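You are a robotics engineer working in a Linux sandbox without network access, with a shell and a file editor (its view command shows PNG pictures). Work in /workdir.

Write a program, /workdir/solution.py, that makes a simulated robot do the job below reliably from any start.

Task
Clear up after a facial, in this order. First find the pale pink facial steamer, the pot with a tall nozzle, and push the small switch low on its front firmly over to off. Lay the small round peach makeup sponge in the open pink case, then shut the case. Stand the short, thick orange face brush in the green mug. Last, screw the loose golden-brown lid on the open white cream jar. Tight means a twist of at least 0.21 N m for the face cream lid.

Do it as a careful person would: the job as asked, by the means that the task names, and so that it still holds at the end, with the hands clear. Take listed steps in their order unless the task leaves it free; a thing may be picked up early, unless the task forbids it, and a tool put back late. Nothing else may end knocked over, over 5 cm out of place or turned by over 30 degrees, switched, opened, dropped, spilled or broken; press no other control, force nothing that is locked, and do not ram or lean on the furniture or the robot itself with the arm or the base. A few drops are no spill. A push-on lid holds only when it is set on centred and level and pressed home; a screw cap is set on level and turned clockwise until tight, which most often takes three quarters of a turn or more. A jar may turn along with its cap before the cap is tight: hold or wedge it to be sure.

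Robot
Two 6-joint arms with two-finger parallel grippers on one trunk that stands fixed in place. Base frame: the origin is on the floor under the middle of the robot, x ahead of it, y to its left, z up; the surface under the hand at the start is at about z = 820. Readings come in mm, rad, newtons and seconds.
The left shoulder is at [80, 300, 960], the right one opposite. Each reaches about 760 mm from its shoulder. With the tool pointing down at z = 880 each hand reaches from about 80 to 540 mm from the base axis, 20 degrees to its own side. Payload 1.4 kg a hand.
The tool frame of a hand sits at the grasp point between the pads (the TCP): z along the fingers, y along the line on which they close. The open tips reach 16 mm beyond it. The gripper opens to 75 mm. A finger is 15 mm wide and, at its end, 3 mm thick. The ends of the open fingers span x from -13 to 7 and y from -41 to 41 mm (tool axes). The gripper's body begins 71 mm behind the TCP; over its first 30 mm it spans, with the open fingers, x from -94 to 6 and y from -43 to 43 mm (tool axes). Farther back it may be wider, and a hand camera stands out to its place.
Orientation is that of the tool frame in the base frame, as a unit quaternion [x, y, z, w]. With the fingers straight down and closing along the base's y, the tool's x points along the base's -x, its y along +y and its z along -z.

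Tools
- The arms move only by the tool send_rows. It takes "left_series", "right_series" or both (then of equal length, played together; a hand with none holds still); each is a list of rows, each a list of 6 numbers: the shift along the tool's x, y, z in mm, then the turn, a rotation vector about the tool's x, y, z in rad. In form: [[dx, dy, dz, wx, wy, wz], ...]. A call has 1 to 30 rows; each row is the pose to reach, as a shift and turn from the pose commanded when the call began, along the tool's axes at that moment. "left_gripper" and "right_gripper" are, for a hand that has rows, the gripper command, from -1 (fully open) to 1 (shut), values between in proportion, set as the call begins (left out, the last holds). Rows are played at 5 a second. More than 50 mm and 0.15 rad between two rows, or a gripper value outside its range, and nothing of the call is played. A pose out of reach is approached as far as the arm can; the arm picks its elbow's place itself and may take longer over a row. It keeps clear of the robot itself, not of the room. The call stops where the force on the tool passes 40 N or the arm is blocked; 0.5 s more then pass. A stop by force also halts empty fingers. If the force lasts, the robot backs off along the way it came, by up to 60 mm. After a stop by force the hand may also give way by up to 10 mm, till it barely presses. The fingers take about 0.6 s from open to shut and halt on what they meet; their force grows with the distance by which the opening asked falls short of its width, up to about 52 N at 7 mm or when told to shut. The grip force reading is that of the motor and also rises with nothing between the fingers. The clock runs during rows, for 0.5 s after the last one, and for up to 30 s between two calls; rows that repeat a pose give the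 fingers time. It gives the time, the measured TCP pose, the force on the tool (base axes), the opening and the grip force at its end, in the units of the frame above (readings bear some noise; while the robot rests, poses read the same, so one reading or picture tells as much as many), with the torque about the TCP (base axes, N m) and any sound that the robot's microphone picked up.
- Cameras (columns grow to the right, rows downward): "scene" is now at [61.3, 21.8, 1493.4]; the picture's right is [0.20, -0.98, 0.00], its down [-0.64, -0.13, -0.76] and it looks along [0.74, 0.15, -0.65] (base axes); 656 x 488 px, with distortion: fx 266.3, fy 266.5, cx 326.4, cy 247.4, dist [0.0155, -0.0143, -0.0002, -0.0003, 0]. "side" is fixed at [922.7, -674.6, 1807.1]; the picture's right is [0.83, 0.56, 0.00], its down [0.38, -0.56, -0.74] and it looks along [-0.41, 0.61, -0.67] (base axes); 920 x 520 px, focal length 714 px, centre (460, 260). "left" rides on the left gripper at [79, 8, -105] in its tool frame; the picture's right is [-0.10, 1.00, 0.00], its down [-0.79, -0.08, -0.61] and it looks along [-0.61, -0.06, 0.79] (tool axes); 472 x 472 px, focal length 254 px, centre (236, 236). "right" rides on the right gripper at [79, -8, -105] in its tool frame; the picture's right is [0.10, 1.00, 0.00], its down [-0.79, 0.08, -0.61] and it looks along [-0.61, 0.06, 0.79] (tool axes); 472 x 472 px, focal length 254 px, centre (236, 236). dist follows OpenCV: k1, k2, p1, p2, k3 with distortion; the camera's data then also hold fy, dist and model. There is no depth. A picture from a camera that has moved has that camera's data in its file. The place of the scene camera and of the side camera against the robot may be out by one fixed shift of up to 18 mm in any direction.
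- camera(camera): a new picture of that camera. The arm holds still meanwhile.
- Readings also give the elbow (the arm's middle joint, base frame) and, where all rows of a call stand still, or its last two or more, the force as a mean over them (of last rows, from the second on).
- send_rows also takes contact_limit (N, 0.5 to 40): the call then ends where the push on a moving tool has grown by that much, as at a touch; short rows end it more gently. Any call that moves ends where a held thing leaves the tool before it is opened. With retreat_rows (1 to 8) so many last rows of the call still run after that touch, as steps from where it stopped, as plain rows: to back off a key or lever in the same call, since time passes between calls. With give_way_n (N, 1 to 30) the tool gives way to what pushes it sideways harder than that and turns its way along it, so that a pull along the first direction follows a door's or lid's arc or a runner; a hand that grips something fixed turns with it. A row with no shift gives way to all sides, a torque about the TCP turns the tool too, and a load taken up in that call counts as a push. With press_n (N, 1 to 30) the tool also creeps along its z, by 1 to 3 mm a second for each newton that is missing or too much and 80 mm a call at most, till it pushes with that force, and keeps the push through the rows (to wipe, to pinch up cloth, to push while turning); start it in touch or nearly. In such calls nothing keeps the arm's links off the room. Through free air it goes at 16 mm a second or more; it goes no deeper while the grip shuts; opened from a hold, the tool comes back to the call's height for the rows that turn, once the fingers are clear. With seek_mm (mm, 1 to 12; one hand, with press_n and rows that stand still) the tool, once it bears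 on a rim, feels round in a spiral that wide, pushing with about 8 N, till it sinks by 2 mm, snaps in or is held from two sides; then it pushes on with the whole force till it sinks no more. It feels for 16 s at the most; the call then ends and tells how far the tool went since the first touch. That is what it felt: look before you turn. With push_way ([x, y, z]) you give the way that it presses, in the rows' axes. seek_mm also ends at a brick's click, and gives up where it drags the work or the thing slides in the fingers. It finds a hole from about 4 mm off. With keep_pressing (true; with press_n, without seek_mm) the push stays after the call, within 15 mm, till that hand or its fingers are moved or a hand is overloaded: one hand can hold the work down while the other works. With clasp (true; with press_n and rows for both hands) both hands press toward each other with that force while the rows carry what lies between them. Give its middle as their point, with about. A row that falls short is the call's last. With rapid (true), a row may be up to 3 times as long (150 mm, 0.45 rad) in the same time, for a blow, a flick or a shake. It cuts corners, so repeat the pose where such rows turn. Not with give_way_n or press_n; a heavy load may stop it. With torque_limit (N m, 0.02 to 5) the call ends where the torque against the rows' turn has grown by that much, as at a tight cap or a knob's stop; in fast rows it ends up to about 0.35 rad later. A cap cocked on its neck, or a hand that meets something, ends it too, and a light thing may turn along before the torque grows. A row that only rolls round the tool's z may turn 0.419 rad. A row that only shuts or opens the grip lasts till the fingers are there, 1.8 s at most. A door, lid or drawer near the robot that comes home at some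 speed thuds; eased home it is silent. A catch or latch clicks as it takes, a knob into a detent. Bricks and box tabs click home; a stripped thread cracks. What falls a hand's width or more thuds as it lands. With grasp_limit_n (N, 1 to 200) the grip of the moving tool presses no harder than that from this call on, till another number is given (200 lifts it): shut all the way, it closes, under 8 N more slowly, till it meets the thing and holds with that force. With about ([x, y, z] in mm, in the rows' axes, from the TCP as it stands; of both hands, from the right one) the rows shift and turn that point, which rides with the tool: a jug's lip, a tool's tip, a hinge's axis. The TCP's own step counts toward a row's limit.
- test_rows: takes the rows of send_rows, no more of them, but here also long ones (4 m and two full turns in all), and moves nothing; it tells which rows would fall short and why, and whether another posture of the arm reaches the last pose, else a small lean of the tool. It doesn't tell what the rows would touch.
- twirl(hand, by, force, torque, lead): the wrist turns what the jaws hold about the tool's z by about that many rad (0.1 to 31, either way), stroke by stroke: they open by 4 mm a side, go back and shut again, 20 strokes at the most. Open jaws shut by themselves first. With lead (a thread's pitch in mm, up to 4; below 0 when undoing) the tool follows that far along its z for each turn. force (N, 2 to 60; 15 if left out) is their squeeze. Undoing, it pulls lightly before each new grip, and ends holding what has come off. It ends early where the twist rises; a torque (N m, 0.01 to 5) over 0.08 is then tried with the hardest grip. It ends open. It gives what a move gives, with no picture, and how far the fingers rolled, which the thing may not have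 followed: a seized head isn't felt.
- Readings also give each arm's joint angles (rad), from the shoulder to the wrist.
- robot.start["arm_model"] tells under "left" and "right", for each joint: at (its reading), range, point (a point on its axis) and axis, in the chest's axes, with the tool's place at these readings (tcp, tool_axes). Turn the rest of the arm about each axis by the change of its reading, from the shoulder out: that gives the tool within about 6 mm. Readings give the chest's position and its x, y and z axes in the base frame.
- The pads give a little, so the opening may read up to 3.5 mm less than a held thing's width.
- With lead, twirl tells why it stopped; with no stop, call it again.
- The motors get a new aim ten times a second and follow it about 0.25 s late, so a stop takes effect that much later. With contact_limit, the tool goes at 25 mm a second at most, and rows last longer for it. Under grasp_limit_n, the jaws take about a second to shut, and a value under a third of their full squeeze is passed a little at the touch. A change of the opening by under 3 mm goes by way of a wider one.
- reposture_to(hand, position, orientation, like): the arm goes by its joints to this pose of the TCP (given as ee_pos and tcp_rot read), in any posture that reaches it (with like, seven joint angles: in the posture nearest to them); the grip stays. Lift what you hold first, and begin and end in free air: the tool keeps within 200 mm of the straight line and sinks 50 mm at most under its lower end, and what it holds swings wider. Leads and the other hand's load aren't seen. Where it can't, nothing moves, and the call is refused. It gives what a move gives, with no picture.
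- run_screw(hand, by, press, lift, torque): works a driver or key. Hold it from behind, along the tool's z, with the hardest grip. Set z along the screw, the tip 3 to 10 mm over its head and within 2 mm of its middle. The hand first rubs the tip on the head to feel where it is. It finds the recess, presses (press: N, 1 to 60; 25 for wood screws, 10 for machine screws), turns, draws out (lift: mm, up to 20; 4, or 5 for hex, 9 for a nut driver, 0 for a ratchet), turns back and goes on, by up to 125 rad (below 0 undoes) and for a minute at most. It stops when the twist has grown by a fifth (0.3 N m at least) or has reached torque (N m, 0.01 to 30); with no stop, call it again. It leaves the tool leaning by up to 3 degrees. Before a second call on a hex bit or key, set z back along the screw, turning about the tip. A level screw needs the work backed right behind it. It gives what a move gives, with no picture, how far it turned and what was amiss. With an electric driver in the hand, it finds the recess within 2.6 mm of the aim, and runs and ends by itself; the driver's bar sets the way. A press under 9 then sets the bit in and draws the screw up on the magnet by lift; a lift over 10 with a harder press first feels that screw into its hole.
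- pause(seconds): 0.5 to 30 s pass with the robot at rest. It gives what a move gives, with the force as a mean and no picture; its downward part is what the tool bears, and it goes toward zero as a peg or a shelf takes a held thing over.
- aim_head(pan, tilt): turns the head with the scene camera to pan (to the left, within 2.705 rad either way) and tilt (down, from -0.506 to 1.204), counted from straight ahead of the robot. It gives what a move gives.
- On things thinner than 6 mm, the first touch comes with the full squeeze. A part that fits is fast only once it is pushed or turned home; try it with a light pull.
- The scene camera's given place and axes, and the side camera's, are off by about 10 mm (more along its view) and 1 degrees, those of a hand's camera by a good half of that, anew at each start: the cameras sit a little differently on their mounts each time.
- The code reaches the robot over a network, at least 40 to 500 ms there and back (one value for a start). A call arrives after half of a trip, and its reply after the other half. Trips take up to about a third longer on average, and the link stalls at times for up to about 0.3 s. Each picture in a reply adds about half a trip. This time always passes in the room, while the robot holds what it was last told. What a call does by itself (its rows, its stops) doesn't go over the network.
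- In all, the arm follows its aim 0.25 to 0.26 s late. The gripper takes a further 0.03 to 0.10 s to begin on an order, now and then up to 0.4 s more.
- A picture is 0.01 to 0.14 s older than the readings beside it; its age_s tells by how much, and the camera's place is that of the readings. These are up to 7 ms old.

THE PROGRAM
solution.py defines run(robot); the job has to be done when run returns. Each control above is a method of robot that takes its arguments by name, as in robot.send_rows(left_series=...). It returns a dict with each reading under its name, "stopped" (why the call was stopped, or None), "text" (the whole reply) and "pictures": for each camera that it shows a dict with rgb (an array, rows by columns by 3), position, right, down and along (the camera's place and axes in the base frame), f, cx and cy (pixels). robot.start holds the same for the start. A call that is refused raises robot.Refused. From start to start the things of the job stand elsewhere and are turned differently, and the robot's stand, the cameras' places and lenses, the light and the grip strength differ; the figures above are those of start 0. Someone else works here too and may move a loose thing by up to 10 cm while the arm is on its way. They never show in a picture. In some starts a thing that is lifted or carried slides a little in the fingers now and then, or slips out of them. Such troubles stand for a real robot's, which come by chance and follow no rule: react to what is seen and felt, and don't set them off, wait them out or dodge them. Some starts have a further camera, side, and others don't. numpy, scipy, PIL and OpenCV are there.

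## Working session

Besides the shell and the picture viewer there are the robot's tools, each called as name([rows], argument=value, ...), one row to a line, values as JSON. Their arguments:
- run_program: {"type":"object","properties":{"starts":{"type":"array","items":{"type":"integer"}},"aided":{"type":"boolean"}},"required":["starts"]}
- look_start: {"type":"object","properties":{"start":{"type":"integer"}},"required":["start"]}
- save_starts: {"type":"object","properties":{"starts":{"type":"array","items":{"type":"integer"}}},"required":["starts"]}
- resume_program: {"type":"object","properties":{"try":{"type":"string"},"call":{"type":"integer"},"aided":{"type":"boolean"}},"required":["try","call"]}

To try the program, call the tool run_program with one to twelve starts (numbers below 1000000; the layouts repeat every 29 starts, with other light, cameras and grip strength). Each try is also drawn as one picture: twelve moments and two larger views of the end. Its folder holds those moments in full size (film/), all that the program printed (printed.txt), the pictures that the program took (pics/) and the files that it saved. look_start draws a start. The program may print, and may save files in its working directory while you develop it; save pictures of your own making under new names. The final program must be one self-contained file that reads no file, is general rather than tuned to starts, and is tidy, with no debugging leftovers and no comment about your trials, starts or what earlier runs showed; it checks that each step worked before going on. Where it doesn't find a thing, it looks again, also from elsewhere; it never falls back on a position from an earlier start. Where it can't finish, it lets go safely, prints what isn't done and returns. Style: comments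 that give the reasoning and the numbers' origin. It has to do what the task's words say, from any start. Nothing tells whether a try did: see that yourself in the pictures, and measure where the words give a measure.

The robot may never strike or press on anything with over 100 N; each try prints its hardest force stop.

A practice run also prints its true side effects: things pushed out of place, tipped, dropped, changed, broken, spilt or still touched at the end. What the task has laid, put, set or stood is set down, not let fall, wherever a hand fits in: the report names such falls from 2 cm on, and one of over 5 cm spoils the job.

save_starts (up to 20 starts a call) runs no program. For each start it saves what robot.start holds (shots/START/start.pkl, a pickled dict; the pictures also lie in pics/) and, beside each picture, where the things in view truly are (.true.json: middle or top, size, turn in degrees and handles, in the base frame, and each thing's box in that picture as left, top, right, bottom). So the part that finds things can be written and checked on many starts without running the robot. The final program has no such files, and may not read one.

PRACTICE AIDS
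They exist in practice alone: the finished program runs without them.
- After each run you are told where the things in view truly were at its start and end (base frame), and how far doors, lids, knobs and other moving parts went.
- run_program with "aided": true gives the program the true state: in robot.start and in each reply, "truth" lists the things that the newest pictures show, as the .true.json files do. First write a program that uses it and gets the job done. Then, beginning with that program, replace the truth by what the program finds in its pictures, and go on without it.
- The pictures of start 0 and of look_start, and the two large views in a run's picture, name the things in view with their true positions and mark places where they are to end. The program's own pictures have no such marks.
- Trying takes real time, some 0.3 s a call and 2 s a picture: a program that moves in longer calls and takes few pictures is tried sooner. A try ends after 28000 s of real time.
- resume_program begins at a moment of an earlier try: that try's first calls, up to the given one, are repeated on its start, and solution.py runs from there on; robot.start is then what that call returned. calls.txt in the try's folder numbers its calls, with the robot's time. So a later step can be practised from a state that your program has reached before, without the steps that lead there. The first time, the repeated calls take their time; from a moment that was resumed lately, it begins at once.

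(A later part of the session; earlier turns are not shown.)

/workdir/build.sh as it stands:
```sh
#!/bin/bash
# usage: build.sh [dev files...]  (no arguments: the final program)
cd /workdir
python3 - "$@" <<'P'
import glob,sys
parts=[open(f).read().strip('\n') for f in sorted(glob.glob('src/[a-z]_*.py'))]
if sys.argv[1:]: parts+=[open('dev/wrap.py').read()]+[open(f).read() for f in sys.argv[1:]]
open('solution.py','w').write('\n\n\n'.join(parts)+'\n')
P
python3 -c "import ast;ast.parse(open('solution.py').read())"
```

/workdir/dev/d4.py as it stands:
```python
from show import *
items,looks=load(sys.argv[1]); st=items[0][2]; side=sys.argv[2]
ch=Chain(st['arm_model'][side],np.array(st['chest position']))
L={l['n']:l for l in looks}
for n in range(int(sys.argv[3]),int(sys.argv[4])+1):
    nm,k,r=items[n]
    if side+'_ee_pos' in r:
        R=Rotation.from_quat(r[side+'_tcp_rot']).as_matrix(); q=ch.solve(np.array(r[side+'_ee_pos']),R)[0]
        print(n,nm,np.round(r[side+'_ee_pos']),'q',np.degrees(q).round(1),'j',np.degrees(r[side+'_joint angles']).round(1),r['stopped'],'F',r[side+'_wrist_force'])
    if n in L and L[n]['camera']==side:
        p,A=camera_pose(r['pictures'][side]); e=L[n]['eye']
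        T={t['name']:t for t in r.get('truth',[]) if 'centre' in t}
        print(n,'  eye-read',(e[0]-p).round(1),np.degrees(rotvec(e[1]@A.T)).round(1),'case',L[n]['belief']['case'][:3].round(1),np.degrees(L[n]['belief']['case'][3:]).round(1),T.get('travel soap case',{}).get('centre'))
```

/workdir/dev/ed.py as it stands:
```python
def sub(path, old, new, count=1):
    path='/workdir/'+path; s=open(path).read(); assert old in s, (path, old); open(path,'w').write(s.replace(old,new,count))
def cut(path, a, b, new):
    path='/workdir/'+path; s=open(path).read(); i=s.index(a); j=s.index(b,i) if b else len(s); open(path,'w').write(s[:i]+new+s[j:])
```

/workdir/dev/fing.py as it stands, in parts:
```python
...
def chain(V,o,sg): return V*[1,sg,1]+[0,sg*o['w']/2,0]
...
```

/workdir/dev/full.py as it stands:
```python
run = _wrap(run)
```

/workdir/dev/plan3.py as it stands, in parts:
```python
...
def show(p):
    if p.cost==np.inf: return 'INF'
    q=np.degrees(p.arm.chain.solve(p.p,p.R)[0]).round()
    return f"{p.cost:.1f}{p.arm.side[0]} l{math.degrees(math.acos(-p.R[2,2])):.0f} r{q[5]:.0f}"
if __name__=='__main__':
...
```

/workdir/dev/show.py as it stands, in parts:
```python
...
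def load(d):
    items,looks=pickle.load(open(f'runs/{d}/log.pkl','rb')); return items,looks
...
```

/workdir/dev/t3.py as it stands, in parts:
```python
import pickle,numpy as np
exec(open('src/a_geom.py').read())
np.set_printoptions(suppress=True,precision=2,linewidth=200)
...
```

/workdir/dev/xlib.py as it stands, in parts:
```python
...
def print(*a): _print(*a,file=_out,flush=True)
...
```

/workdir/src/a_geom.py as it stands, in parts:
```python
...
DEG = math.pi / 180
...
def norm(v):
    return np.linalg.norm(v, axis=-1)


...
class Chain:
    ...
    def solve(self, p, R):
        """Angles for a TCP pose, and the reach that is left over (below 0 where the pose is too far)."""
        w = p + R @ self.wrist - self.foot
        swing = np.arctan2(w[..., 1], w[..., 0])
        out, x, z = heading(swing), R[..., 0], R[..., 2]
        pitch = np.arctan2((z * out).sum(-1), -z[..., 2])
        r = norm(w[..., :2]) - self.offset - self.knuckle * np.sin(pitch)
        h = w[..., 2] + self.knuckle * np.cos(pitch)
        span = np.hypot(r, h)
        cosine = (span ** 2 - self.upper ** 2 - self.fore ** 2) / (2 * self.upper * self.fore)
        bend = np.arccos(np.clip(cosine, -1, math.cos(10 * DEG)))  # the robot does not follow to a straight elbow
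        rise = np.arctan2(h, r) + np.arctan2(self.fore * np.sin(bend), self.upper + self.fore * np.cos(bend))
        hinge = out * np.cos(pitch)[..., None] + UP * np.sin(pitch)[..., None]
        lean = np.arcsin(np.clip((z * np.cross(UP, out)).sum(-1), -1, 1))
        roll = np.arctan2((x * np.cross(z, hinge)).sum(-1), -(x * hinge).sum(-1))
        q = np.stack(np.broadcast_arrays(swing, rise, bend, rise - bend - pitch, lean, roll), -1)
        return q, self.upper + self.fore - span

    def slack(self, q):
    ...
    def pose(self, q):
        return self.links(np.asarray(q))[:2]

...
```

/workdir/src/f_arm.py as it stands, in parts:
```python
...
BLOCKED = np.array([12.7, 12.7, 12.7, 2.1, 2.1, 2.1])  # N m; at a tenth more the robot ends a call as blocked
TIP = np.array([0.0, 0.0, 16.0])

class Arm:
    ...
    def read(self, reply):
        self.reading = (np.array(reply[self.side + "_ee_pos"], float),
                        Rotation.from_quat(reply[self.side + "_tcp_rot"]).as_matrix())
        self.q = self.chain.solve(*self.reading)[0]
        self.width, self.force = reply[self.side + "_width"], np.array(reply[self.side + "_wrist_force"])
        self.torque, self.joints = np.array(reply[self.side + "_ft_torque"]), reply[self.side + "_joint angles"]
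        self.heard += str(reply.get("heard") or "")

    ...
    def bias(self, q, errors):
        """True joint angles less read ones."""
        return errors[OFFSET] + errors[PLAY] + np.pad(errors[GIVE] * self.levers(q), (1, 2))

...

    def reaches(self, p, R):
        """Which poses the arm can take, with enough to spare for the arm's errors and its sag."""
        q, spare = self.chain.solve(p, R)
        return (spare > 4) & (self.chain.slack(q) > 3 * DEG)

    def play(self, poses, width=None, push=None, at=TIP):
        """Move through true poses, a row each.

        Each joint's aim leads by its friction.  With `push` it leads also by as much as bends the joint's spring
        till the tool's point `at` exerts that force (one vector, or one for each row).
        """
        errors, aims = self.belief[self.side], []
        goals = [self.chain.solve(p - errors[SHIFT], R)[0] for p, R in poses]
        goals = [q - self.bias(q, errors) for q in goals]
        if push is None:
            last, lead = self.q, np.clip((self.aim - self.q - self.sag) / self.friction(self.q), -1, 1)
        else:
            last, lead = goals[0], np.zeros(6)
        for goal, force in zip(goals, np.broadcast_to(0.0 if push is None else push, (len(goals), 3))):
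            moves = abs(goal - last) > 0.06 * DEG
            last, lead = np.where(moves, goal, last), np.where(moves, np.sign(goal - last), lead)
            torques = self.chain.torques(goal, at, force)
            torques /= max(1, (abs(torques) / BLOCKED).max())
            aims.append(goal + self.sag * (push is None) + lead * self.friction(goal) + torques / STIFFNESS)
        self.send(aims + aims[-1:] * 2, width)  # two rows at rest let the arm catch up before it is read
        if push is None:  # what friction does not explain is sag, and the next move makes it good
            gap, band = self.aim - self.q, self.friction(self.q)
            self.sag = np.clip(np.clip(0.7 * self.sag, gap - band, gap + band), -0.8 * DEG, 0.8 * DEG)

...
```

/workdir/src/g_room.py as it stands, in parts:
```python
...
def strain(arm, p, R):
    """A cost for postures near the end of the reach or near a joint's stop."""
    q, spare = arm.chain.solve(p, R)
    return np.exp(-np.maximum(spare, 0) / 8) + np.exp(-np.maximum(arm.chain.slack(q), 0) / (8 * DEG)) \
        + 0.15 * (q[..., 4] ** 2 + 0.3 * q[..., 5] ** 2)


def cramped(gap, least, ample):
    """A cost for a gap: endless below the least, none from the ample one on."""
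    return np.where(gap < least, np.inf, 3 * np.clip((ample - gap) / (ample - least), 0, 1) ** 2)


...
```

```bash
cd /workdir && python3 - <<'E'
import pickle,numpy as np
items,looks=pickle.load(open('/workdir/runs/022_start22/log.pkl','rb'))
for n in list(range(51,70))+list(range(85,114)):
    r=items[n][2]
    s=[t['centre'] for t in r.get('truth',[]) if t['name']=='makeup sponge']
    if 'left_ee_pos' in r and s: print(n,r['clock'],r['left_ee_pos'],'true-read',(np.array(s[0])-r['left_ee_pos']).round(),'j3',round(np.degrees(r['left_joint angles'][3]),1),len(items[n][1].get('left_series',[])),r['text'].split('\n')[0][:60] if not r['text'].startswith('clock') else '')
    elif s: print(n,'   cam',s[0],r['pictures']['left']['position'])
E
```

```text
51 109.7 [599.1, 30.5, 879.2] true-read [  3.   4. -20.] j3 55.5 6 
52 115.1 [581.8, -66.0, 900.8] true-read [  0.   6. -21.] j3 32.9 21 
53    cam [582.0, -60.0, 880.0] [584.8  63.9 908.5]
54 117.3 [586.5, -76.9, 904.5] true-read [-16.  14. -50.] j3 24.4 4 
55    cam [574.0, -64.0, 866.0] [590.2  53.4 909.8]
56 119.9 [577.1, -67.3, 887.6] true-read [ 5. -1.  4.] j3 29.2 3 
57 124.5 [521.8, -36.3, 963.2] true-read [  7.   7. -22.] j3 68.1 18 
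58    cam [529.0, -29.0, 941.0] [420.2  44.3 980.1]
59 130.5 [580.6, -67.2, 890.5] true-read [ -1.   4. -22.] j3 34.4 21 
60    cam [580.0, -63.0, 869.0] [584.   62.6 899. ]
61 132.9 [586.6, -68.8, 927.6] true-read [ -2.   3. -22.] j3 30.7 3 
62 138.8 [532.2, -39.7, 1005.1] true-read [  1.   8. -22.] j3 27.9 24 
63 141.4 [533.3, -38.0, 973.8] true-read [  7.   5. -16.] j3 44.9 9 
64    cam [536.0, -30.0, 948.0] [ 415.   -35.3 1030.2]
65 148.2 [558.3, -48.8, 976.9] true-read [ -3.   4. -26.] j3 29.5 24 
66 151.0 [584.3, -69.1, 910.6] true-read [  1.   4. -21.] j3 33.5 10 
67    cam [585.0, -65.0, 890.0] [587.1  60.7 916.4]
68 153.3 [591.0, -74.8, 914.1] true-read [-10.  11. -37.] j3 24.8 3 
69 154.8 [581.9, -70.3, 888.4] true-read [-10.  10. -30.] j3 25.7 3 
85 198.8 [587.9, -67.6, 899.8] true-read [ -9.   8. -39.] j3 30.4 24 
86 200.0 [586.5, -67.2, 897.1] true-read [ -2.   4. -19.] j3 30.2 2 
87    cam [585.0, -63.0, 878.0] [591.2  62.8 904.8]
88 202.5 [587.0, -77.4, 903.2] true-read [-13.  10. -37.] j3 24.3 3 
89    cam [575.0, -67.0, 868.0] [588.   54.6 901.6]
90 205.2 [583.3, -69.5, 900.7] true-read [-0. -0. -4.] j3 27.6 3 
91 209.5 [521.4, -33.4, 959.6] true-read [  9.   4. -21.] j3 70.6 17 
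92    cam [530.0, -29.0, 939.0] [450.8  72.8 987.3]
93 215.0 [582.8, -68.3, 902.9] true-read [  0.   2. -18.] j3 35.2 18 
94    cam [583.0, -66.0, 885.0] [585.9  61.8 910.5]
95 217.1 [588.3, -75.2, 902.8] true-read [-10.   9. -39.] j3 27.1 3 
96 218.5 [584.9, -71.3, 890.0] true-read [ -6.   5. -20.] j3 26.1 3 
97 219.9 [585.5, -72.8, 900.5] true-read [ -6.   6. -20.] j3 26.3 3 
98    cam [580.0, -67.0, 880.0] [589.7  57.1 908.1]
99 222.0 [582.9, -68.5, 906.5] true-read [ 1. -2. -8.] j3 32.1 3 
100    cam [582.0, -68.0, 887.0] [586.5  61.6 911.3]
101 225.2 [587.6, -68.7, 901.8] true-read [  0.  -1. -18.] j3 40.3 7 
102    cam [588.0, -70.0, 884.0] [594.6  61.2 896.5]
103 227.3 [585.4, -70.1, 899.4] true-read [  2.   0. -18.] j3 41.8 3 
104 228.8 [587.7, -70.7, 907.7] true-read [  1.  -1. -17.] j3 40.6 3 
105 230.2 [588.0, -70.4, 901.5] true-read [  0.  -1. -16.] j3 39.6 3 
106    cam [588.0, -71.0, 885.0] [595.6  59.7 895.4]
107 232.5 [585.9, -69.0, 883.9] true-read [  0.  -1. -18.] j3 42.1 4 
108 233.9 [587.1, -69.9, 890.0] true-read [  1.  -1. -18.] j3 43.3 3 
109 235.5 [588.3, -71.1, 876.4] true-read [  2.   0. -16.] j3 45.4 4 
110 237.0 [585.7, -68.6, 869.8] true-read [  1.  -1. -17.] j3 45.3 3 
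111 238.4 [587.1, -68.5, 870.0] true-read [  1.  -2. -18.] j3 45.8 3 
112 239.9 [588.2, -69.2, 876.2] true-read [  1.  -1. -18.] j3 45.0 3 
113 241.3 [587.2, -70.1, 875.2] true-read [  2.   0. -18.] j3 45.3 3 
```

```bash
cd /workdir && cat > dev/d7.py <<'E'
import pickle,numpy as np,glob
from scipy.spatial.transform import Rotation
rows=[]
for d in sorted(glob.glob('runs/019_*')+glob.glob('runs/02[02]_*')):
    items,looks=pickle.load(open(d+'/log.pkl','rb'))
    for side in ('left','right'):
      for name in ('makeup sponge','silicone face brush','face cream lid'):
        seq=[]
        for n,(nm,k,r) in enumerate(items):
            if side+'_ee_pos' not in r or side+'_series' not in k: continue
            s=[t['centre'] for t in r.get('truth',[]) if t['name']==name and 'centre' in t]
            if not s or not 12<r[side+'_width']<62 or r[side+'_finger_force']<1: continue
            off=np.array(s[0])-r[side+'_ee_pos']
            if np.linalg.norm(off)<75 and (name!='face cream lid' or s[0][2]>880): seq.append((n,np.degrees(r[side+'_joint angles'][3]),off[2],len(k[side+'_series']),np.array(r[side+'_ee_pos'])))
        for a,b in zip(seq,seq[1:]):
            if b[0]-a[0]<=2 and np.linalg.norm(a[4]-b[4])<40: rows.append((min(a[1],b[1]),abs(a[2]-b[2]),d[5:],b[0]))
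    sw=[np.degrees(r['left_joint angles'][3]) for nm,k,r in items[:80] if 'left_ee_pos' in r and r['left_ee_pos'][0]>650 and r['left_ee_pos'][2]<870 and r['left_width']<12]
    print(d[5:],'switch j3',sw and round(min(sw)),end='; ')
print()
for lo,hi in((0,26),(26,28),(28,30),(30,33),(33,36),(36,40),(40,50),(50,70),(70,180)):
    x=[r[1] for r in rows if lo<=r[0]<hi]
    if x: print(lo,hi,len(x),np.round(np.percentile(x,[50,90,100]),1),[r[2:] for r in rows if lo<=r[0]<hi and r[1]>7][:5])
E
python3 dev/d7.py
```

```text
019_start0 switch j3 74; 019_start1 switch j3 44; 019_start2 switch j3 21; 019_start3 switch j3 85; 019_start5 switch j3 78; 019_start6 switch j3 73; 020_start1 switch j3 33; 020_start10 switch j3 50; 020_start11 switch j3 80; 020_start7 switch j3 82; 020_start8 switch j3 59; 020_start9 switch j3 86; 022_start1 switch j3 26; 022_start10 switch j3 48; 022_start12 switch j3 78; 022_start22 switch j3 83; 022_start27 switch j3 84; 022_start28 switch j3 64; 
0 26 6 [23.4 43.7 53.9] [('022_start22', 54), ('022_start22', 56), ('022_start22', 68), ('022_start22', 88), ('022_start22', 90)]
26 28 5 [12.  20.1 20.9] [('022_start22', 95), ('022_start22', 96), ('022_start22', 99)]
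28 30 1 [10.1 10.1 10.1] [('022_start22', 65)]
30 33 4 [ 5.3 16.6 19.7] [('022_start22', 86), ('022_start22', 101)]
33 36 5 [0.5 1.  1.3] []
36 40 9 [0.7 1.1 1.4] []
40 50 28 [0.4 1.6 2.2] []
50 70 90 [0.4 1.8 3.2] []
70 180 149 [0.4 1.  1.9] []
```

```bash
cd /workdir && grep -n "solve(" src/*.py | grep -v "linalg\|self.solve(\*system\|belief" | cut -c1-150; python3 - <<'E'
import sys; sys.path.insert(0,'dev')
from ed import *
sub('src/a_geom.py','''        """Angles for a TCP pose, and the reach that is left over (below 0 where the pose is too far)."""''','''        """Angles for a TCP pose.  Where the pose is too far, the elbow is left nearly straight."""''')
sub('src/a_geom.py','''        span = np.hypot(r, h)
        cosine = (span ** 2 - self.upper ** 2 - self.fore ** 2) / (2 * self.upper * self.fore)
        bend = np.arccos(np.clip(cosine, -1, math.cos(10 * DEG)))  # the robot does not follow to a straight elbow
''','''        cosine = (r ** 2 + h ** 2 - self.upper ** 2 - self.fore ** 2) / (2 * self.upper * self.fore)
        bend = np.arccos(np.clip(cosine, -1, math.cos(10 * DEG)))
''')
sub('src/a_geom.py','''        q = np.stack(np.broadcast_arrays(swing, rise, bend, rise - bend - pitch, lean, roll), -1)
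        return q, self.upper + self.fore - span
''','''        return np.stack(np.broadcast_arrays(swing, rise, bend, rise - bend - pitch, lean, roll), -1)
''')
cut('src/f_arm.py','    def reaches(self','    def play(','''    def margins(self, p, R):
        """How far true poses keep the elbow from ringing, and the joints from their stops."""
        q = self.chain.solve(p, R) - self.bias(self.q, self.belief[self.side])
        return q[..., 2] - RINGING, self.chain.slack(q)

    def reaches(self, p, R):
        bend, slack = self.margins(p, R)
        return (bend > 0) & (slack > 2 * DEG)

''')
sub('src/f_arm.py','TIP = np','RINGING = 20 * DEG  # with a straighter elbow the hand swings by up to 25 mm, and the readings do not show it\nTIP = np')
cut('src/g_room.py','    q, spare = arm.chain.solve(p, R)','\n\n\ndef cramped','''    q, (bend, slack) = arm.chain.solve(p, R), np.maximum(arm.margins(p, R), 0)
    return 2 * np.exp(-bend / (6 * DEG)) + np.exp(-slack / (8 * DEG)) + 0.15 * (q[..., 4] ** 2 + 0.3 * q[..., 5] ** 2)''')
import re,glob
for f in glob.glob('src/*.py')+['dev/wrap.py','dev/plan3.py','dev/plan4.py','dev/plan6.py','dev/plan1.py','dev/d4.py']:
    s=open(f).read()
    t=re.sub(r'((?:chain|ch|self)\.solve\((?:[^()]|\((?:[^()]|\([^()]*\))*\))*\))\[0\]',lambda m: m.group(0) if 'system' in m.group(0) else m.group(1),s)
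    if t!=s: open(f,'w').write(t)
E
grep -n "chain.solve\|self.solve" src/*.py | cut -c1-170; sed -i 's/ r{q\[5\]:.0f}"/ r{q[5]:.0f} b{q[2]:.0f}"/' dev/plan3.py; python3 dev/plan3.py | sed -n '2p;4p;9p;11p;25p;29p'; python3 dev/plan4.py
```

```text
src/a_geom.py:88:        self.limits = np.sort(self.solve(tcp, axes)[0][:, None] + travel)
src/a_geom.py:90:    def solve(self, p, R):
src/f_arm.py:33:        self.q = self.chain.solve(*self.reading)[0]
src/f_arm.py:88:        q, spare = self.chain.solve(p, R)
src/f_arm.py:98:        goals = [self.chain.solve(p - errors[SHIFT], R)[0] for p, R in poses]
src/g_room.py:59:    _, _, elbow, joint, _ = arm.chain.links(arm.chain.solve(p, R)[0])
src/g_room.py:84:    q, spare = arm.chain.solve(p, R)
src/h_bench.py:164:            arm.follow([arm.angles(), arm.chain.solve(*self.posture(arm, 85 * DEG, 255))[0]])
src/h_bench.py:172:            arm.follow([arm.angles(), arm.chain.solve(*self.posture(arm, 0))[0]])
src/h_bench.py:185:                    yield height, arm.chain.solve(spots[reached.argmax()], R)[0]
src/a_geom.py:88:        self.limits = np.sort(self.solve(tcp, axes)[:, None] + travel)
src/e_belief.py:52:        self.mean, self.covariance, _ = self.solve(slopes, misses)
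src/e_belief.py:87:            surprise, name = min((self.solve(*system, moved + [s.name])[2], s.name)
src/e_belief.py:89:            if self.solve(*system, moved)[2] - surprise < 20:  # chance gives about 3
src/e_belief.py:94:        system = self.linearise(self.solve(*system, moved)[0], camera, eye_of, sightings)
src/e_belief.py:95:        self.mean, self.covariance, _ = self.solve(*system, moved)
src/f_arm.py:34:        self.q = self.chain.solve(*self.reading)
src/f_arm.py:89:        q = self.chain.solve(p, R) - self.bias(self.q, self.belief[self.side])
src/f_arm.py:103:        goals = [self.chain.solve(p - errors[SHIFT], R) for p, R in poses]
src/g_room.py:59:    _, _, elbow, joint, _ = arm.chain.links(arm.chain.solve(p, R))
src/g_room.py:84:    q, (bend, slack) = arm.chain.solve(p, R), np.maximum(arm.margins(p, R), 0)
src/h_bench.py:164:            arm.follow([arm.angles(), arm.chain.solve(*self.posture(arm, 85 * DEG, 255))])
src/h_bench.py:172:            arm.follow([arm.angles(), arm.chain.solve(*self.posture(arm, 0))])
src/h_bench.py:185:                    yield height, arm.chain.solve(spots[reached.argmax()], R)
 1 sw 2.8l l54 r-93 b26 az -22 gap 17 floor 0.7
 3 sw 0.7l l60 r-81 b75 az -7 gap 27 floor 0.5
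 8 sw 1.2l l60 r77 b30 az -22 gap 25 floor 0.5
10 sw 2.0l l42 r-93 b34 az -22 gap 28 floor 1.3
24 sw 0.7l l60 r85 b69 az -7 gap 29 floor 0.5
28 sw 0.7l l60 r90 b44 az -7 gap 29 floor 0.5
 0 case [ 507. -102.] -140 direct 0.4l l40 r-21 b38 drop 0.3l l36 r-7 b41 h18 tilt 4 shut 1.3r l42 r24 b61 1s
 1 case [ 669. -133.] 63 direct INF relay 2.9l l52 r-29 b32 at [455. -90.] then 6.4r l30 r2 b92 drop 6.1r l41 r-33 b29 h47 tilt 30 shut 1.2r l48 r35 b68 7s
 2 case [ 480. -116.] 171 direct 1.2l l45 r-20 b50 drop 1.1l l42 r-43 b35 h26 tilt 3 shut 1.0r l34 r-14 b81 2s
 3 case [ 452. -202.] -156 direct 0.9r l40 r1 b64 drop 0.6r l36 r-94 b77 h18 tilt 4 shut 1.1r l35 r24 b82 2s
 4 case [423. -95.] -151 direct 0.1l l35 r-1 b57 drop 0.1l l36 r-12 b70 h18 tilt 1 shut 1.1r l23 r11 b67 1s
 5 case [485.  55.] -171 direct 0.4l l35 r-8 b44 drop 0.2l l36 r-51 b72 h18 tilt 1 shut 1.1r l38 r-23 b63 1s
 6 case [421. -46.] -163 direct 0.2l l35 r-8 b44 drop 0.2l l36 r-25 b79 h18 tilt 1 shut 1.1r l31 r-5 b65 1s
 7 case [474. -99.] -147 direct 0.4l l40 r-21 b38 drop 0.2l l36 r-15 b53 h18 tilt 4 shut 1.3r l42 r23 b75 1s
 8 case [430.  -5.] -154 direct 1.0l l45 r17 b36 drop 0.4l l36 r-20 b88 h18 tilt 9 shut 1.1r l29 r-2 b70 1s
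 9 case [ 373. -110.] -97 direct 0.4l l40 r-21 b38 drop 0.3l l36 r42 b67 h18 tilt 4 shut 1.7r l49 r74 b63 1s
10 case [ 464. -162.] 139 direct 1.2r l40 r-6 b42 drop 0.8r l18 r31 b79 h20 tilt 22 shut 1.0r l34 r-42 b108 2s
11 case [ 371. -161.] 52 direct 1.1r l35 r-3 b40 drop 0.8r l18 r-65 b100 h20 tilt 17 shut 0.8l l31 r-59 b76 4s
12 case [ 531. -162.] -169 direct 1.9l l45 r-20 b49 drop 1.9l l54 r-19 b38 h34 tilt 9 shut 1.1r l29 r5 b57 2s
13 case [399.  -7.] 13 direct 0.8r l45 r8 b39 drop 0.4r l36 r62 b80 h18 tilt 9 shut 0.7l l30 r44 b90 2s
14 case [ 406. -160.] -37 direct 0.5r l40 r-12 b51 drop 0.2r l36 r28 b114 h18 tilt 4 shut 0.8l l42 r8 b62 3s
15 case [445. -91.] -79 direct 0.5l l35 r2 b44 drop 0.5l l36 r56 b41 h18 tilt 1 shut 1.9l l55 r-45 b45 1s
16 case [ 544. -143.] -39 direct 0.6r l45 r-1 b40 drop 0.2r l36 r31 b74 h18 tilt 9 shut 1.5l l60 r15 b42 1s
17 case [427. -85.] -81 direct 0.7l l35 r-4 b30 drop 0.3l l36 r57 b49 h18 tilt 1 shut 1.8l l48 r-47 b42 1s
18 case [ 516. -146.] -121 direct 0.7r l45 r-1 b40 drop 0.3r l36 r-49 b75 h18 tilt 9 shut 2.0r l49 r44 b44 1s
19 case [ 538. -119.] -131 direct 0.8r l45 r-1 b40 drop 0.4r l36 r-63 b55 h18 tilt 9 shut 1.6r l56 r37 b53 1s
20 case [ 436. -146.] 149 direct 1.6r l45 r-1 b40 drop 1.2r l18 r37 b84 h21 tilt 27 shut 1.0r l30 r-35 b99 3s
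21 case [608. -79.] -140 direct 1.7l l45 r-20 b49 drop 1.7l l54 r-4 b44 h34 tilt 9 shut 2.1r l56 r14 b44 2s
22 case [589. -67.] 154 direct 4.2l l45 r-20 b49 drop 4.1l l55 r-42 b40 h35 tilt 13 shut 1.1r l38 r-38 b70 4s
23 case [441. -21.] 26 direct 1.6r l50 r24 b39 drop 0.8r l42 r82 b61 h26 tilt 8 shut 0.7l l34 r51 b95 1s
24 case [372.  31.] 20 direct 0.4l l30 r-3 b41 drop 0.3l l18 r-29 b84 h19 tilt 12 shut 0.7l l31 r45 b108 2s
25 case [404.  43.] 167 direct 0.4l l35 r2 b44 drop 0.3l l36 r-68 b83 h18 tilt 1 shut 1.0r l30 r-48 b85 1s
26 case [402. -30.] -164 direct 0.3l l35 r-2 b57 drop 0.2l l36 r-25 b87 h18 tilt 1 shut 1.0r l31 r-8 b72 1s
27 case [514.  30.] 6 direct INF relay 4.1l l29 r95 b30 at [ 405. -120.] then 0.8l l25 r1 b47 drop 0.8l l21 r-48 b48 h27 tilt 12 shut 0.7l l34 r25 b66 6s
28 case [ 610. -125.] 28 direct 6.8r l55 r-6 b35 relay 1.8l l50 r28 b37 at [455. -30.] then 2.7r l20 r-4 b66 drop 2.4r l27 r-78 b41 h36 tilt 20 shut 1.2l l60 r44 b68 8s
```

```bash
cd /workdir && ./build.sh dev/full.py
```

```text
(no output)
```

run_program(starts=[71,72,45,75,76,19], aided=true)

```text
start 71: the program ran to its end; ended at 412 s after 203 calls; force stops 0; side effects: none; picture: runs/024_start71/film.png
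truly, at the start (base frame, mm): steamer switch middle [726.0, 165.0, 836.0], turned to 9.0 degrees (shut -9.0, open 9.0); makeup sponge middle [610.0, 30.0, 834.0]; travel soap case top [399.0, -7.0, 823.0], turned 13.0 degrees; travel soap case lid middle [390.0, 33.0, 892.0], turned to 100.0 degrees (shut 0.0, open 140.0); silicone face brush middle [604.0, 242.0, 879.0], turned 77.0 degrees; mint mug top [469.0, 490.0, 824.0], turned 31.0 degrees; face cream jar middle [457.0, 295.0, 843.0], turned -49.0 degrees; electric toothbrush middle [419.0, -380.0, 840.0], turned -90.0 degrees; mouthwash bottle middle [450.0, -450.0, 904.0], turned -90.0 degrees; tooth mug middle [482.0, 498.0, 869.0], turned 31.0 degrees; electric toothbrush middle [429.0, -495.0, 840.0], turned -90.0 degrees; face cream lid middle [470.0, 90.0, 826.0], turned -90.0 degrees; nail polish cap middle [650.0, -200.0, 858.0], turned -90.0 degrees; nail polish bottle middle [650.0, -200.0, 837.0], turned -90.0 degrees; folded glasses middle [650.0, 420.0, 841.0], turned -85.0 degrees; hand soap bottle middle [520.0, -550.0, 886.0], turned -90.0 degrees
truly, at the end (base frame, mm): steamer switch middle [726.0, 165.0, 836.0], turned to -9.0 degrees (shut -9.0, open 9.0); makeup sponge middle [401.0, -23.0, 838.0]; travel soap case top [406.0, -21.0, 823.0], turned 10.0 degrees; travel soap case lid middle [406.0, -21.0, 859.0], turned to -0.0 degrees (shut 0.0, open 140.0); silicone face brush middle [467.0, 489.0, 883.0], turned 117.0 degrees; mint mug top [469.0, 490.0, 824.0], turned 31.0 degrees; face cream jar middle [454.0, 295.0, 843.0], turned -125.0 degrees; face cream lid middle [454.0, 295.0, 864.0], turned 41.0 degrees; tooth mug middle [482.0, 498.0, 869.0], turned 31.0 degrees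; folded glasses middle [650.0, 420.0, 841.0], turned -85.0 degrees; left bench drawer middle [560.0, 396.0, 669.0], slid to 0.0 (shut 0.0, open 400.0); travel soap case middle [406.0, -21.0, 838.0], turned 10.0 degrees; comb middle [765.0, 310.0, 822.0], turned -82.0 degrees; jade bangle middle [755.0, 440.0, 825.0], turned -90.0 degrees; mouthwash cap middle [450.0, -450.0, 982.0], turned -90.0 degrees; water jug middle [682.0, 586.0, 895.0], turned -120.0 degrees
truly, parts that move: steamer switch turns from -9 (shut) to 9 (open) degrees: 9 at the start, -9 to 9 on the way, -9 at the end; travel soap case lid turns from 0 (shut) to 140 (open) degrees: 100 at the start, -0 to 100 on the way, -0 at the end; middle bench drawer slides from 0 (shut) to 400 (open) mm: 0 at the start, 0 to 0 on the way, 0 at the end; hand soap pump slides from 0 (shut) to 12 (open) mm: -0 at the start, -0 to -0 on the way, -0 at the end; left bench drawer slides from 0 (shut) to 400 (open) mm: 0 at the start, 0 to 0 on the way, 0 at the end; UV start key slides from 0 (shut) to 3 (open) mm: -0 at the start, -0 to -0 on the way, -0 at the end; steamer nozzle turns from 0 (shut) to 45 (open) degrees: -0 at the start, -0 to -0 on the way, -0 at the end; toothbrush key slides from 0 (shut) to 3 (open) mm: 0.3 at the start, 0.3 to 0.3 on the way, 0.3 at the end
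All done.

start 72: the program ran to its end; ended at 393 s after 207 calls; force stops 0; side effects: none; picture: runs/024_start72/film.png
truly, at the start (base frame, mm): steamer switch middle [676.0, 165.0, 836.0], turned to 9.0 degrees (shut -9.0, open 9.0); makeup sponge middle [560.0, 30.0, 834.0]; travel soap case top [406.0, -160.0, 823.0], turned -37.0 degrees; travel soap case lid middle [430.0, -127.0, 892.0], turned to 100.0 degrees (shut 0.0, open 140.0); silicone face brush middle [473.0, 354.0, 879.0], turned 38.0 degrees; mint mug top [402.0, 469.0, 824.0], turned -172.0 degrees; face cream jar middle [561.0, 149.0, 843.0], turned 126.0 degrees; electric toothbrush middle [369.0, -380.0, 840.0], turned -90.0 degrees; mouthwash bottle middle [400.0, -450.0, 904.0], turned -90.0 degrees; travel soap case middle [406.0, -160.0, 838.0], turned -37.0 degrees; mouthwash cap middle [400.0, -450.0, 982.0], turned -90.0 degrees; tooth mug middle [387.0, 467.0, 869.0], turned -172.0 degrees; electric toothbrush middle [379.0, -495.0, 840.0], turned -90.0 degrees; nail polish cap middle [600.0, -200.0, 858.0], turned -90.0 degrees; nail polish bottle middle [600.0, -200.0, 837.0], turned -90.0 degrees; face cream lid middle [420.0, 90.0, 826.0], turned -90.0 degrees
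truly, at the end (base frame, mm): steamer switch middle [676.0, 165.0, 836.0], turned to -9.0 degrees (shut -9.0, open 9.0); makeup sponge middle [404.0, -165.0, 838.0]; travel soap case top [404.0, -165.0, 823.0], turned -36.0 degrees; travel soap case lid middle [404.0, -166.0, 859.0], turned to -0.0 degrees (shut 0.0, open 140.0); silicone face brush middle [404.0, 472.0, 883.0], turned 87.0 degrees; face cream jar middle [559.0, 153.0, 843.0], turned 95.0 degrees; face cream lid middle [559.0, 153.0, 864.0], turned 103.0 degrees; facial steamer middle [764.0, 160.0, 927.0], turned -90.0 degrees; comb middle [715.0, 310.0, 822.0], turned -82.0 degrees; folded glasses middle [600.0, 420.0, 841.0], turned -85.0 degrees; UV start key middle [792.0, 305.0, 865.0], slid to -0.0 (shut 0.0, open 3.0); steamer nozzle middle [806.0, 160.0, 1056.0], turned to -0.0 degrees (shut 0.0, open 45.0); gel nail tip middle [690.0, -107.0, 849.0], turned -90.0 degrees; gel nail tip middle [690.0, -126.0, 849.0], turned -90.0 degrees; left bench drawer middle [510.0, 396.0, 669.0], slid to 0.0 (shut 0.0, open 400.0); gel nail tip middle [690.0, -145.0, 849.0], turned -90.0 degrees
truly, parts that move: steamer switch turns from -9 (shut) to 9 (open) degrees: 9 at the start, -9 to 9 on the way, -9 at the end; travel soap case lid turns from 0 (shut) to 140 (open) degrees: 100 at the start, -0 to 100 on the way, -0 at the end; hand soap pump slides from 0 (shut) to 12 (open) mm: -0 at the start, -0 to -0 on the way, -0 at the end; left bench drawer slides from 0 (shut) to 400 (open) mm: 0 at the start, 0 to 0 on the way, 0 at the end; steamer nozzle turns from 0 (shut) to 45 (open) degrees: -0 at the start, -0 to -0 on the way, -0 at the end; UV start key slides from 0 (shut) to 3 (open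) mm: -0 at the start, -0 to -0 on the way, -0 at the end; middle bench drawer slides from 0 (shut) to 400 (open) mm: 0 at the start, 0 to 0 on the way, 0 at the end; UV steriliser lid turns from 0 (shut) to 100 (open) degrees: -0 at the start, -0 to -0 on the way, -0 at the end
All done.

start 45: the program ran to its end; ended at 314 s after 175 calls; force stops 0; side effects: none; picture: runs/024_start45/film.png
truly, at the start (base frame, mm): steamer switch middle [726.0, 165.0, 836.0], turned to 9.0 degrees (shut -9.0, open 9.0); makeup sponge middle [610.0, 30.0, 834.0]; travel soap case top [544.0, -143.0, 823.0], turned -39.0 degrees; travel soap case lid middle [570.0, -111.0, 892.0], turned to 100.0 degrees (shut 0.0, open 140.0); silicone face brush middle [526.0, 281.0, 879.0], turned 25.0 degrees; mint mug top [518.0, 470.0, 824.0], turned -61.0 degrees; face cream jar middle [402.0, 223.0, 843.0], turned 107.0 degrees; electric toothbrush middle [419.0, -380.0, 840.0], turned -90.0 degrees; mouthwash bottle middle [450.0, -450.0, 904.0], turned -90.0 degrees; mouthwash cap middle [450.0, -450.0, 982.0], turned -90.0 degrees; tooth mug middle [526.0, 456.0, 869.0], turned -61.0 degrees; electric toothbrush middle [429.0, -495.0, 840.0], turned -90.0 degrees; travel soap case middle [544.0, -143.0, 838.0], turned -39.0 degrees; face cream lid middle [470.0, 90.0, 826.0], turned -90.0 degrees; folded glasses middle [650.0, 420.0, 841.0], turned -85.0 degrees; nail polish cap middle [650.0, -200.0, 858.0], turned -90.0 degrees
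truly, at the end (base frame, mm): steamer switch middle [727.0, 165.0, 836.0], turned to -9.0 degrees (shut -9.0, open 9.0); makeup sponge middle [537.0, -156.0, 838.0]; travel soap case top [535.0, -156.0, 823.0], turned -36.0 degrees; travel soap case lid middle [535.0, -156.0, 859.0], turned to -0.0 degrees (shut 0.0, open 140.0); silicone face brush middle [516.0, 467.0, 883.0], turned 55.0 degrees; mint mug top [518.0, 470.0, 824.0], turned -61.0 degrees; face cream jar middle [402.0, 217.0, 843.0], turned 81.0 degrees; face cream lid middle [402.0, 217.0, 864.0], turned 90.0 degrees; tooth mug middle [526.0, 456.0, 869.0], turned -61.0 degrees; folded glasses middle [650.0, 420.0, 841.0], turned -85.0 degrees; left bench drawer middle [560.0, 396.0, 669.0], slid to 0.0 (shut 0.0, open 400.0); comb middle [765.0, 310.0, 822.0], turned -82.0 degrees; mouthwash cap middle [450.0, -450.0, 982.0], turned -90.0 degrees; travel soap case middle [535.0, -156.0, 838.0], turned -36.0 degrees; jade bangle middle [755.0, 440.0, 825.0], turned -90.0 degrees; mouthwash bottle middle [450.0, -450.0, 904.0], turned -90.0 degrees
truly, parts that move: steamer switch turns from -9 (shut) to 9 (open) degrees: 9 at the start, -9 to 9 on the way, -9 at the end; travel soap case lid turns from 0 (shut) to 140 (open) degrees: 100 at the start, -0 to 100 on the way, -0 at the end; left bench drawer slides from 0 (shut) to 400 (open) mm: 0 at the start, 0 to 0 on the way, 0 at the end; middle bench drawer slides from 0 (shut) to 400 (open) mm: 0 at the start, 0 to 0 on the way, 0 at the end; steamer nozzle turns from 0 (shut) to 45 (open) degrees: -0 at the start, -0 to -0 on the way, -0 at the end; UV start key slides from 0 (shut) to 3 (open) mm: -0 at the start, -0 to -0 on the way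, -0 at the end; ultrasonic start key slides from 0 (shut) to 3 (open) mm: -0 at the start, -0 to -0 on the way, -0 at the end
All done.

start 75: the program ran to its end; ended at 481 s after 261 calls; force stops 0; side effects: none; picture: runs/024_start75/film.png
truly, at the start (base frame, mm): steamer switch middle [726.0, 165.0, 836.0], turned to 9.0 degrees (shut -9.0, open 9.0); makeup sponge middle [610.0, 30.0, 834.0]; travel soap case top [427.0, -85.0, 823.0], turned -81.0 degrees; travel soap case lid middle [467.0, -79.0, 892.0], turned to 100.0 degrees (shut 0.0, open 140.0); silicone face brush middle [421.0, 385.0, 879.0], turned -37.0 degrees; mint mug top [433.0, 535.0, 824.0], turned 43.0 degrees; face cream jar middle [564.0, 126.0, 843.0], turned -99.0 degrees; electric toothbrush middle [419.0, -380.0, 840.0], turned -90.0 degrees; mouthwash bottle middle [450.0, -450.0, 904.0], turned -90.0 degrees; mouthwash cap middle [450.0, -450.0, 982.0], turned -90.0 degrees; electric toothbrush middle [429.0, -495.0, 840.0], turned -90.0 degrees; travel soap case middle [427.0, -85.0, 838.0], turned -81.0 degrees; face cream lid middle [470.0, 90.0, 826.0], turned -90.0 degrees; tooth mug middle [444.0, 546.0, 869.0], turned 43.0 degrees; nail polish cap middle [650.0, -200.0, 858.0], turned -90.0 degrees; folded glasses middle [650.0, 420.0, 841.0], turned -85.0 degrees
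truly, at the end (base frame, mm): steamer switch middle [726.0, 165.0, 836.0], turned to -9.0 degrees (shut -9.0, open 9.0); makeup sponge middle [428.0, -83.0, 838.0]; travel soap case top [424.0, -85.0, 823.0], turned -81.0 degrees; travel soap case lid middle [424.0, -85.0, 859.0], turned to 0.1 degrees (shut 0.0, open 140.0); silicone face brush middle [435.0, 537.0, 883.0], turned -17.0 degrees; face cream jar middle [559.0, 127.0, 843.0], turned -177.0 degrees; face cream lid middle [559.0, 127.0, 864.0], turned 55.0 degrees; travel soap case middle [424.0, -85.0, 838.0], turned -81.0 degrees; facial steamer middle [814.0, 160.0, 927.0], turned -90.0 degrees; comb middle [765.0, 310.0, 822.0], turned -82.0 degrees; folded glasses middle [650.0, 420.0, 841.0], turned -85.0 degrees; gel nail tip middle [740.0, -107.0, 849.0], turned -90.0 degrees; gel nail tip middle [740.0, -126.0, 849.0], turned -90.0 degrees; steamer nozzle middle [856.0, 160.0, 1056.0], turned to -0.0 degrees (shut 0.0, open 45.0); gel nail tip middle [740.0, -145.0, 849.0], turned -90.0 degrees; UV start key middle [842.0, 305.0, 865.0], slid to -0.0 (shut 0.0, open 3.0)
truly, parts that move: steamer switch turns from -9 (shut) to 9 (open) degrees: 9 at the start, -9 to 9 on the way, -9 at the end; travel soap case lid turns from 0 (shut) to 140 (open) degrees: 100 at the start, 0.1 to 100.1 on the way, 0.1 at the end; hand soap pump slides from 0 (shut) to 12 (open) mm: -0 at the start, -0 to -0 on the way, -0 at the end; left bench drawer slides from 0 (shut) to 400 (open) mm: 0 at the start, 0 to 0 on the way, 0 at the end; steamer nozzle turns from 0 (shut) to 45 (open) degrees: -0 at the start, -0 to -0 on the way, -0 at the end; middle bench drawer slides from 0 (shut) to 400 (open) mm: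 0 at the start, 0 to 0 on the way, 0 at the end; UV start key slides from 0 (shut) to 3 (open) mm: -0 at the start, -0 to -0 on the way, -0 at the end; ultrasonic start key slides from 0 (shut) to 3 (open) mm: -0 at the start, -0 to -0 on the way, -0 at the end
! 199 the jar turns along at 0.17 N m
All done.

start 76: the program ran to its end; ended at 385 s after 215 calls; force stops 0; side effects: none; picture: runs/024_start76/film.png
truly, at the start (base frame, mm): steamer switch middle [726.0, 165.0, 836.0], turned to 9.0 degrees (shut -9.0, open 9.0); makeup sponge middle [610.0, 30.0, 834.0]; travel soap case top [516.0, -146.0, 823.0], turned -121.0 degrees; travel soap case lid middle [551.0, -167.0, 892.0], turned to 100.0 degrees (shut 0.0, open 140.0); silicone face brush middle [545.0, 227.0, 879.0], turned -44.0 degrees; mint mug top [422.0, 460.0, 824.0], turned -5.0 degrees; face cream jar middle [489.0, 348.0, 843.0], turned 101.0 degrees; electric toothbrush middle [419.0, -380.0, 840.0], turned -90.0 degrees; mouthwash bottle middle [450.0, -450.0, 904.0], turned -90.0 degrees; tooth mug middle [438.0, 459.0, 869.0], turned -5.0 degrees; mouthwash cap middle [450.0, -450.0, 982.0], turned -90.0 degrees; travel soap case middle [516.0, -146.0, 838.0], turned -121.0 degrees; electric toothbrush middle [429.0, -495.0, 840.0], turned -90.0 degrees; face cream lid middle [470.0, 90.0, 826.0], turned -90.0 degrees; nail polish cap middle [650.0, -200.0, 858.0], turned -90.0 degrees; folded glasses middle [650.0, 420.0, 841.0], turned -85.0 degrees
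truly, at the end (base frame, mm): steamer switch middle [726.0, 165.0, 836.0], turned to -9.0 degrees (shut -9.0, open 9.0); makeup sponge middle [510.0, -141.0, 838.0]; travel soap case top [513.0, -144.0, 823.0], turned -122.0 degrees; travel soap case lid middle [512.0, -144.0, 859.0], turned to -0.0 degrees (shut 0.0, open 140.0); silicone face brush middle [421.0, 459.0, 883.0], turned -4.0 degrees; mint mug top [422.0, 460.0, 824.0], turned -5.0 degrees; face cream jar middle [486.0, 345.0, 843.0], turned 67.0 degrees; face cream lid middle [486.0, 345.0, 864.0], turned 66.0 degrees; tooth mug middle [438.0, 459.0, 869.0], turned -5.0 degrees; folded glasses middle [650.0, 420.0, 841.0], turned -85.0 degrees; left bench drawer middle [560.0, 396.0, 669.0], slid to 0.0 (shut 0.0, open 400.0); comb middle [765.0, 310.0, 822.0], turned -82.0 degrees; jade bangle middle [755.0, 440.0, 825.0], turned -90.0 degrees; water jug middle [682.0, 586.0, 895.0], turned -120.0 degrees; UV start key middle [842.0, 305.0, 865.0], slid to -0.0 (shut 0.0, open 3.0); mouthwash cap middle [450.0, -450.0, 982.0], turned -90.0 degrees
truly, parts that move: steamer switch turns from -9 (shut) to 9 (open) degrees: 9 at the start, -9 to 9 on the way, -9 at the end; travel soap case lid turns from 0 (shut) to 140 (open) degrees: 100 at the start, -0 to 100 on the way, -0 at the end; hand soap pump slides from 0 (shut) to 12 (open) mm: -0 at the start, -0 to -0 on the way, -0 at the end; left bench drawer slides from 0 (shut) to 400 (open) mm: 0 at the start, 0 to 0 on the way, 0 at the end; UV start key slides from 0 (shut) to 3 (open) mm: -0 at the start, -0 to -0 on the way, -0 at the end; middle bench drawer slides from 0 (shut) to 400 (open) mm: 0 at the start, 0 to 0 on the way, 0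 at the end; steamer nozzle turns from 0 (shut) to 45 (open) degrees: -0 at the start, -0 to -0 on the way, -0 at the end
All done.

start 19: the program ran to its end; ended at 281 s after 166 calls; force stops 0; side effects: none; picture: runs/024_start19/film.png
truly, at the start (base frame, mm): steamer switch middle [726.0, 165.0, 836.0], turned to 9.0 degrees (shut -9.0, open 9.0); makeup sponge middle [610.0, 30.0, 834.0]; travel soap case top [538.0, -119.0, 823.0], turned -131.0 degrees; travel soap case lid middle [569.0, -146.0, 892.0], turned to 100.0 degrees (shut 0.0, open 140.0); silicone face brush middle [477.0, 322.0, 879.0], turned -87.0 degrees; mint mug top [448.0, 498.0, 824.0], turned -150.0 degrees; face cream jar middle [382.0, 226.0, 843.0], turned 120.0 degrees; electric toothbrush middle [419.0, -380.0, 840.0], turned -90.0 degrees; mouthwash bottle middle [450.0, -450.0, 904.0], turned -90.0 degrees; mouthwash cap middle [450.0, -450.0, 982.0], turned -90.0 degrees; tooth mug middle [434.0, 490.0, 869.0], turned -150.0 degrees; electric toothbrush middle [429.0, -495.0, 840.0], turned -90.0 degrees; face cream lid middle [470.0, 90.0, 826.0], turned -90.0 degrees; travel soap case middle [538.0, -119.0, 838.0], turned -131.0 degrees; nail polish cap middle [650.0, -200.0, 858.0], turned -90.0 degrees; folded glasses middle [650.0, 420.0, 841.0], turned -85.0 degrees
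truly, at the end (base frame, mm): steamer switch middle [726.0, 165.0, 836.0], turned to -9.0 degrees (shut -9.0, open 9.0); makeup sponge middle [539.0, -120.0, 838.0]; travel soap case top [536.0, -118.0, 823.0], turned -131.0 degrees; travel soap case lid middle [536.0, -117.0, 859.0], turned to 0.1 degrees (shut 0.0, open 140.0); silicone face brush middle [447.0, 496.0, 883.0], turned -50.0 degrees; mint mug top [448.0, 498.0, 824.0], turned -150.0 degrees; face cream jar middle [388.0, 224.0, 843.0], turned 98.0 degrees; face cream lid middle [388.0, 224.0, 864.0], turned 83.0 degrees; tooth mug middle [434.0, 490.0, 869.0], turned -150.0 degrees; folded glasses middle [650.0, 420.0, 841.0], turned -85.0 degrees; left bench drawer middle [560.0, 396.0, 669.0], slid to 0.0 (shut 0.0, open 400.0); mouthwash cap middle [450.0, -450.0, 982.0], turned -90.0 degrees; mouthwash bottle middle [450.0, -450.0, 904.0], turned -90.0 degrees; travel soap case middle [536.0, -118.0, 838.0], turned -131.0 degrees; comb middle [765.0, 310.0, 822.0], turned -82.0 degrees; toothbrush middle [450.0, -651.0, 827.0], turned -90.0 degrees
truly, parts that move: steamer switch turns from -9 (shut) to 9 (open) degrees: 9 at the start, -9 to 9 on the way, -9 at the end; travel soap case lid turns from 0 (shut) to 140 (open) degrees: 100 at the start, 0.1 to 100 on the way, 0.1 at the end; left bench drawer slides from 0 (shut) to 400 (open) mm: 0 at the start, 0 to 0 on the way, 0 at the end; middle bench drawer slides from 0 (shut) to 400 (open) mm: 0 at the start, 0 to 0 on the way, 0 at the end; steamer nozzle turns from 0 (shut) to 45 (open) degrees: -0 at the start, -0 to -0 on the way, -0 at the end; UV start key slides from 0 (shut) to 3 (open) mm: -0 at the start, -0 to -0 on the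 way, -0 at the end; hand soap pump slides from 0 (shut) to 12 (open) mm: -0 at the start, -0 to -0 on the way, -0 at the end; toothbrush key slides from 0 (shut) to 3 (open) mm: 0.3 at the start, 0.3 to 0.3 on the way, 0.3 at the end
All done.
```

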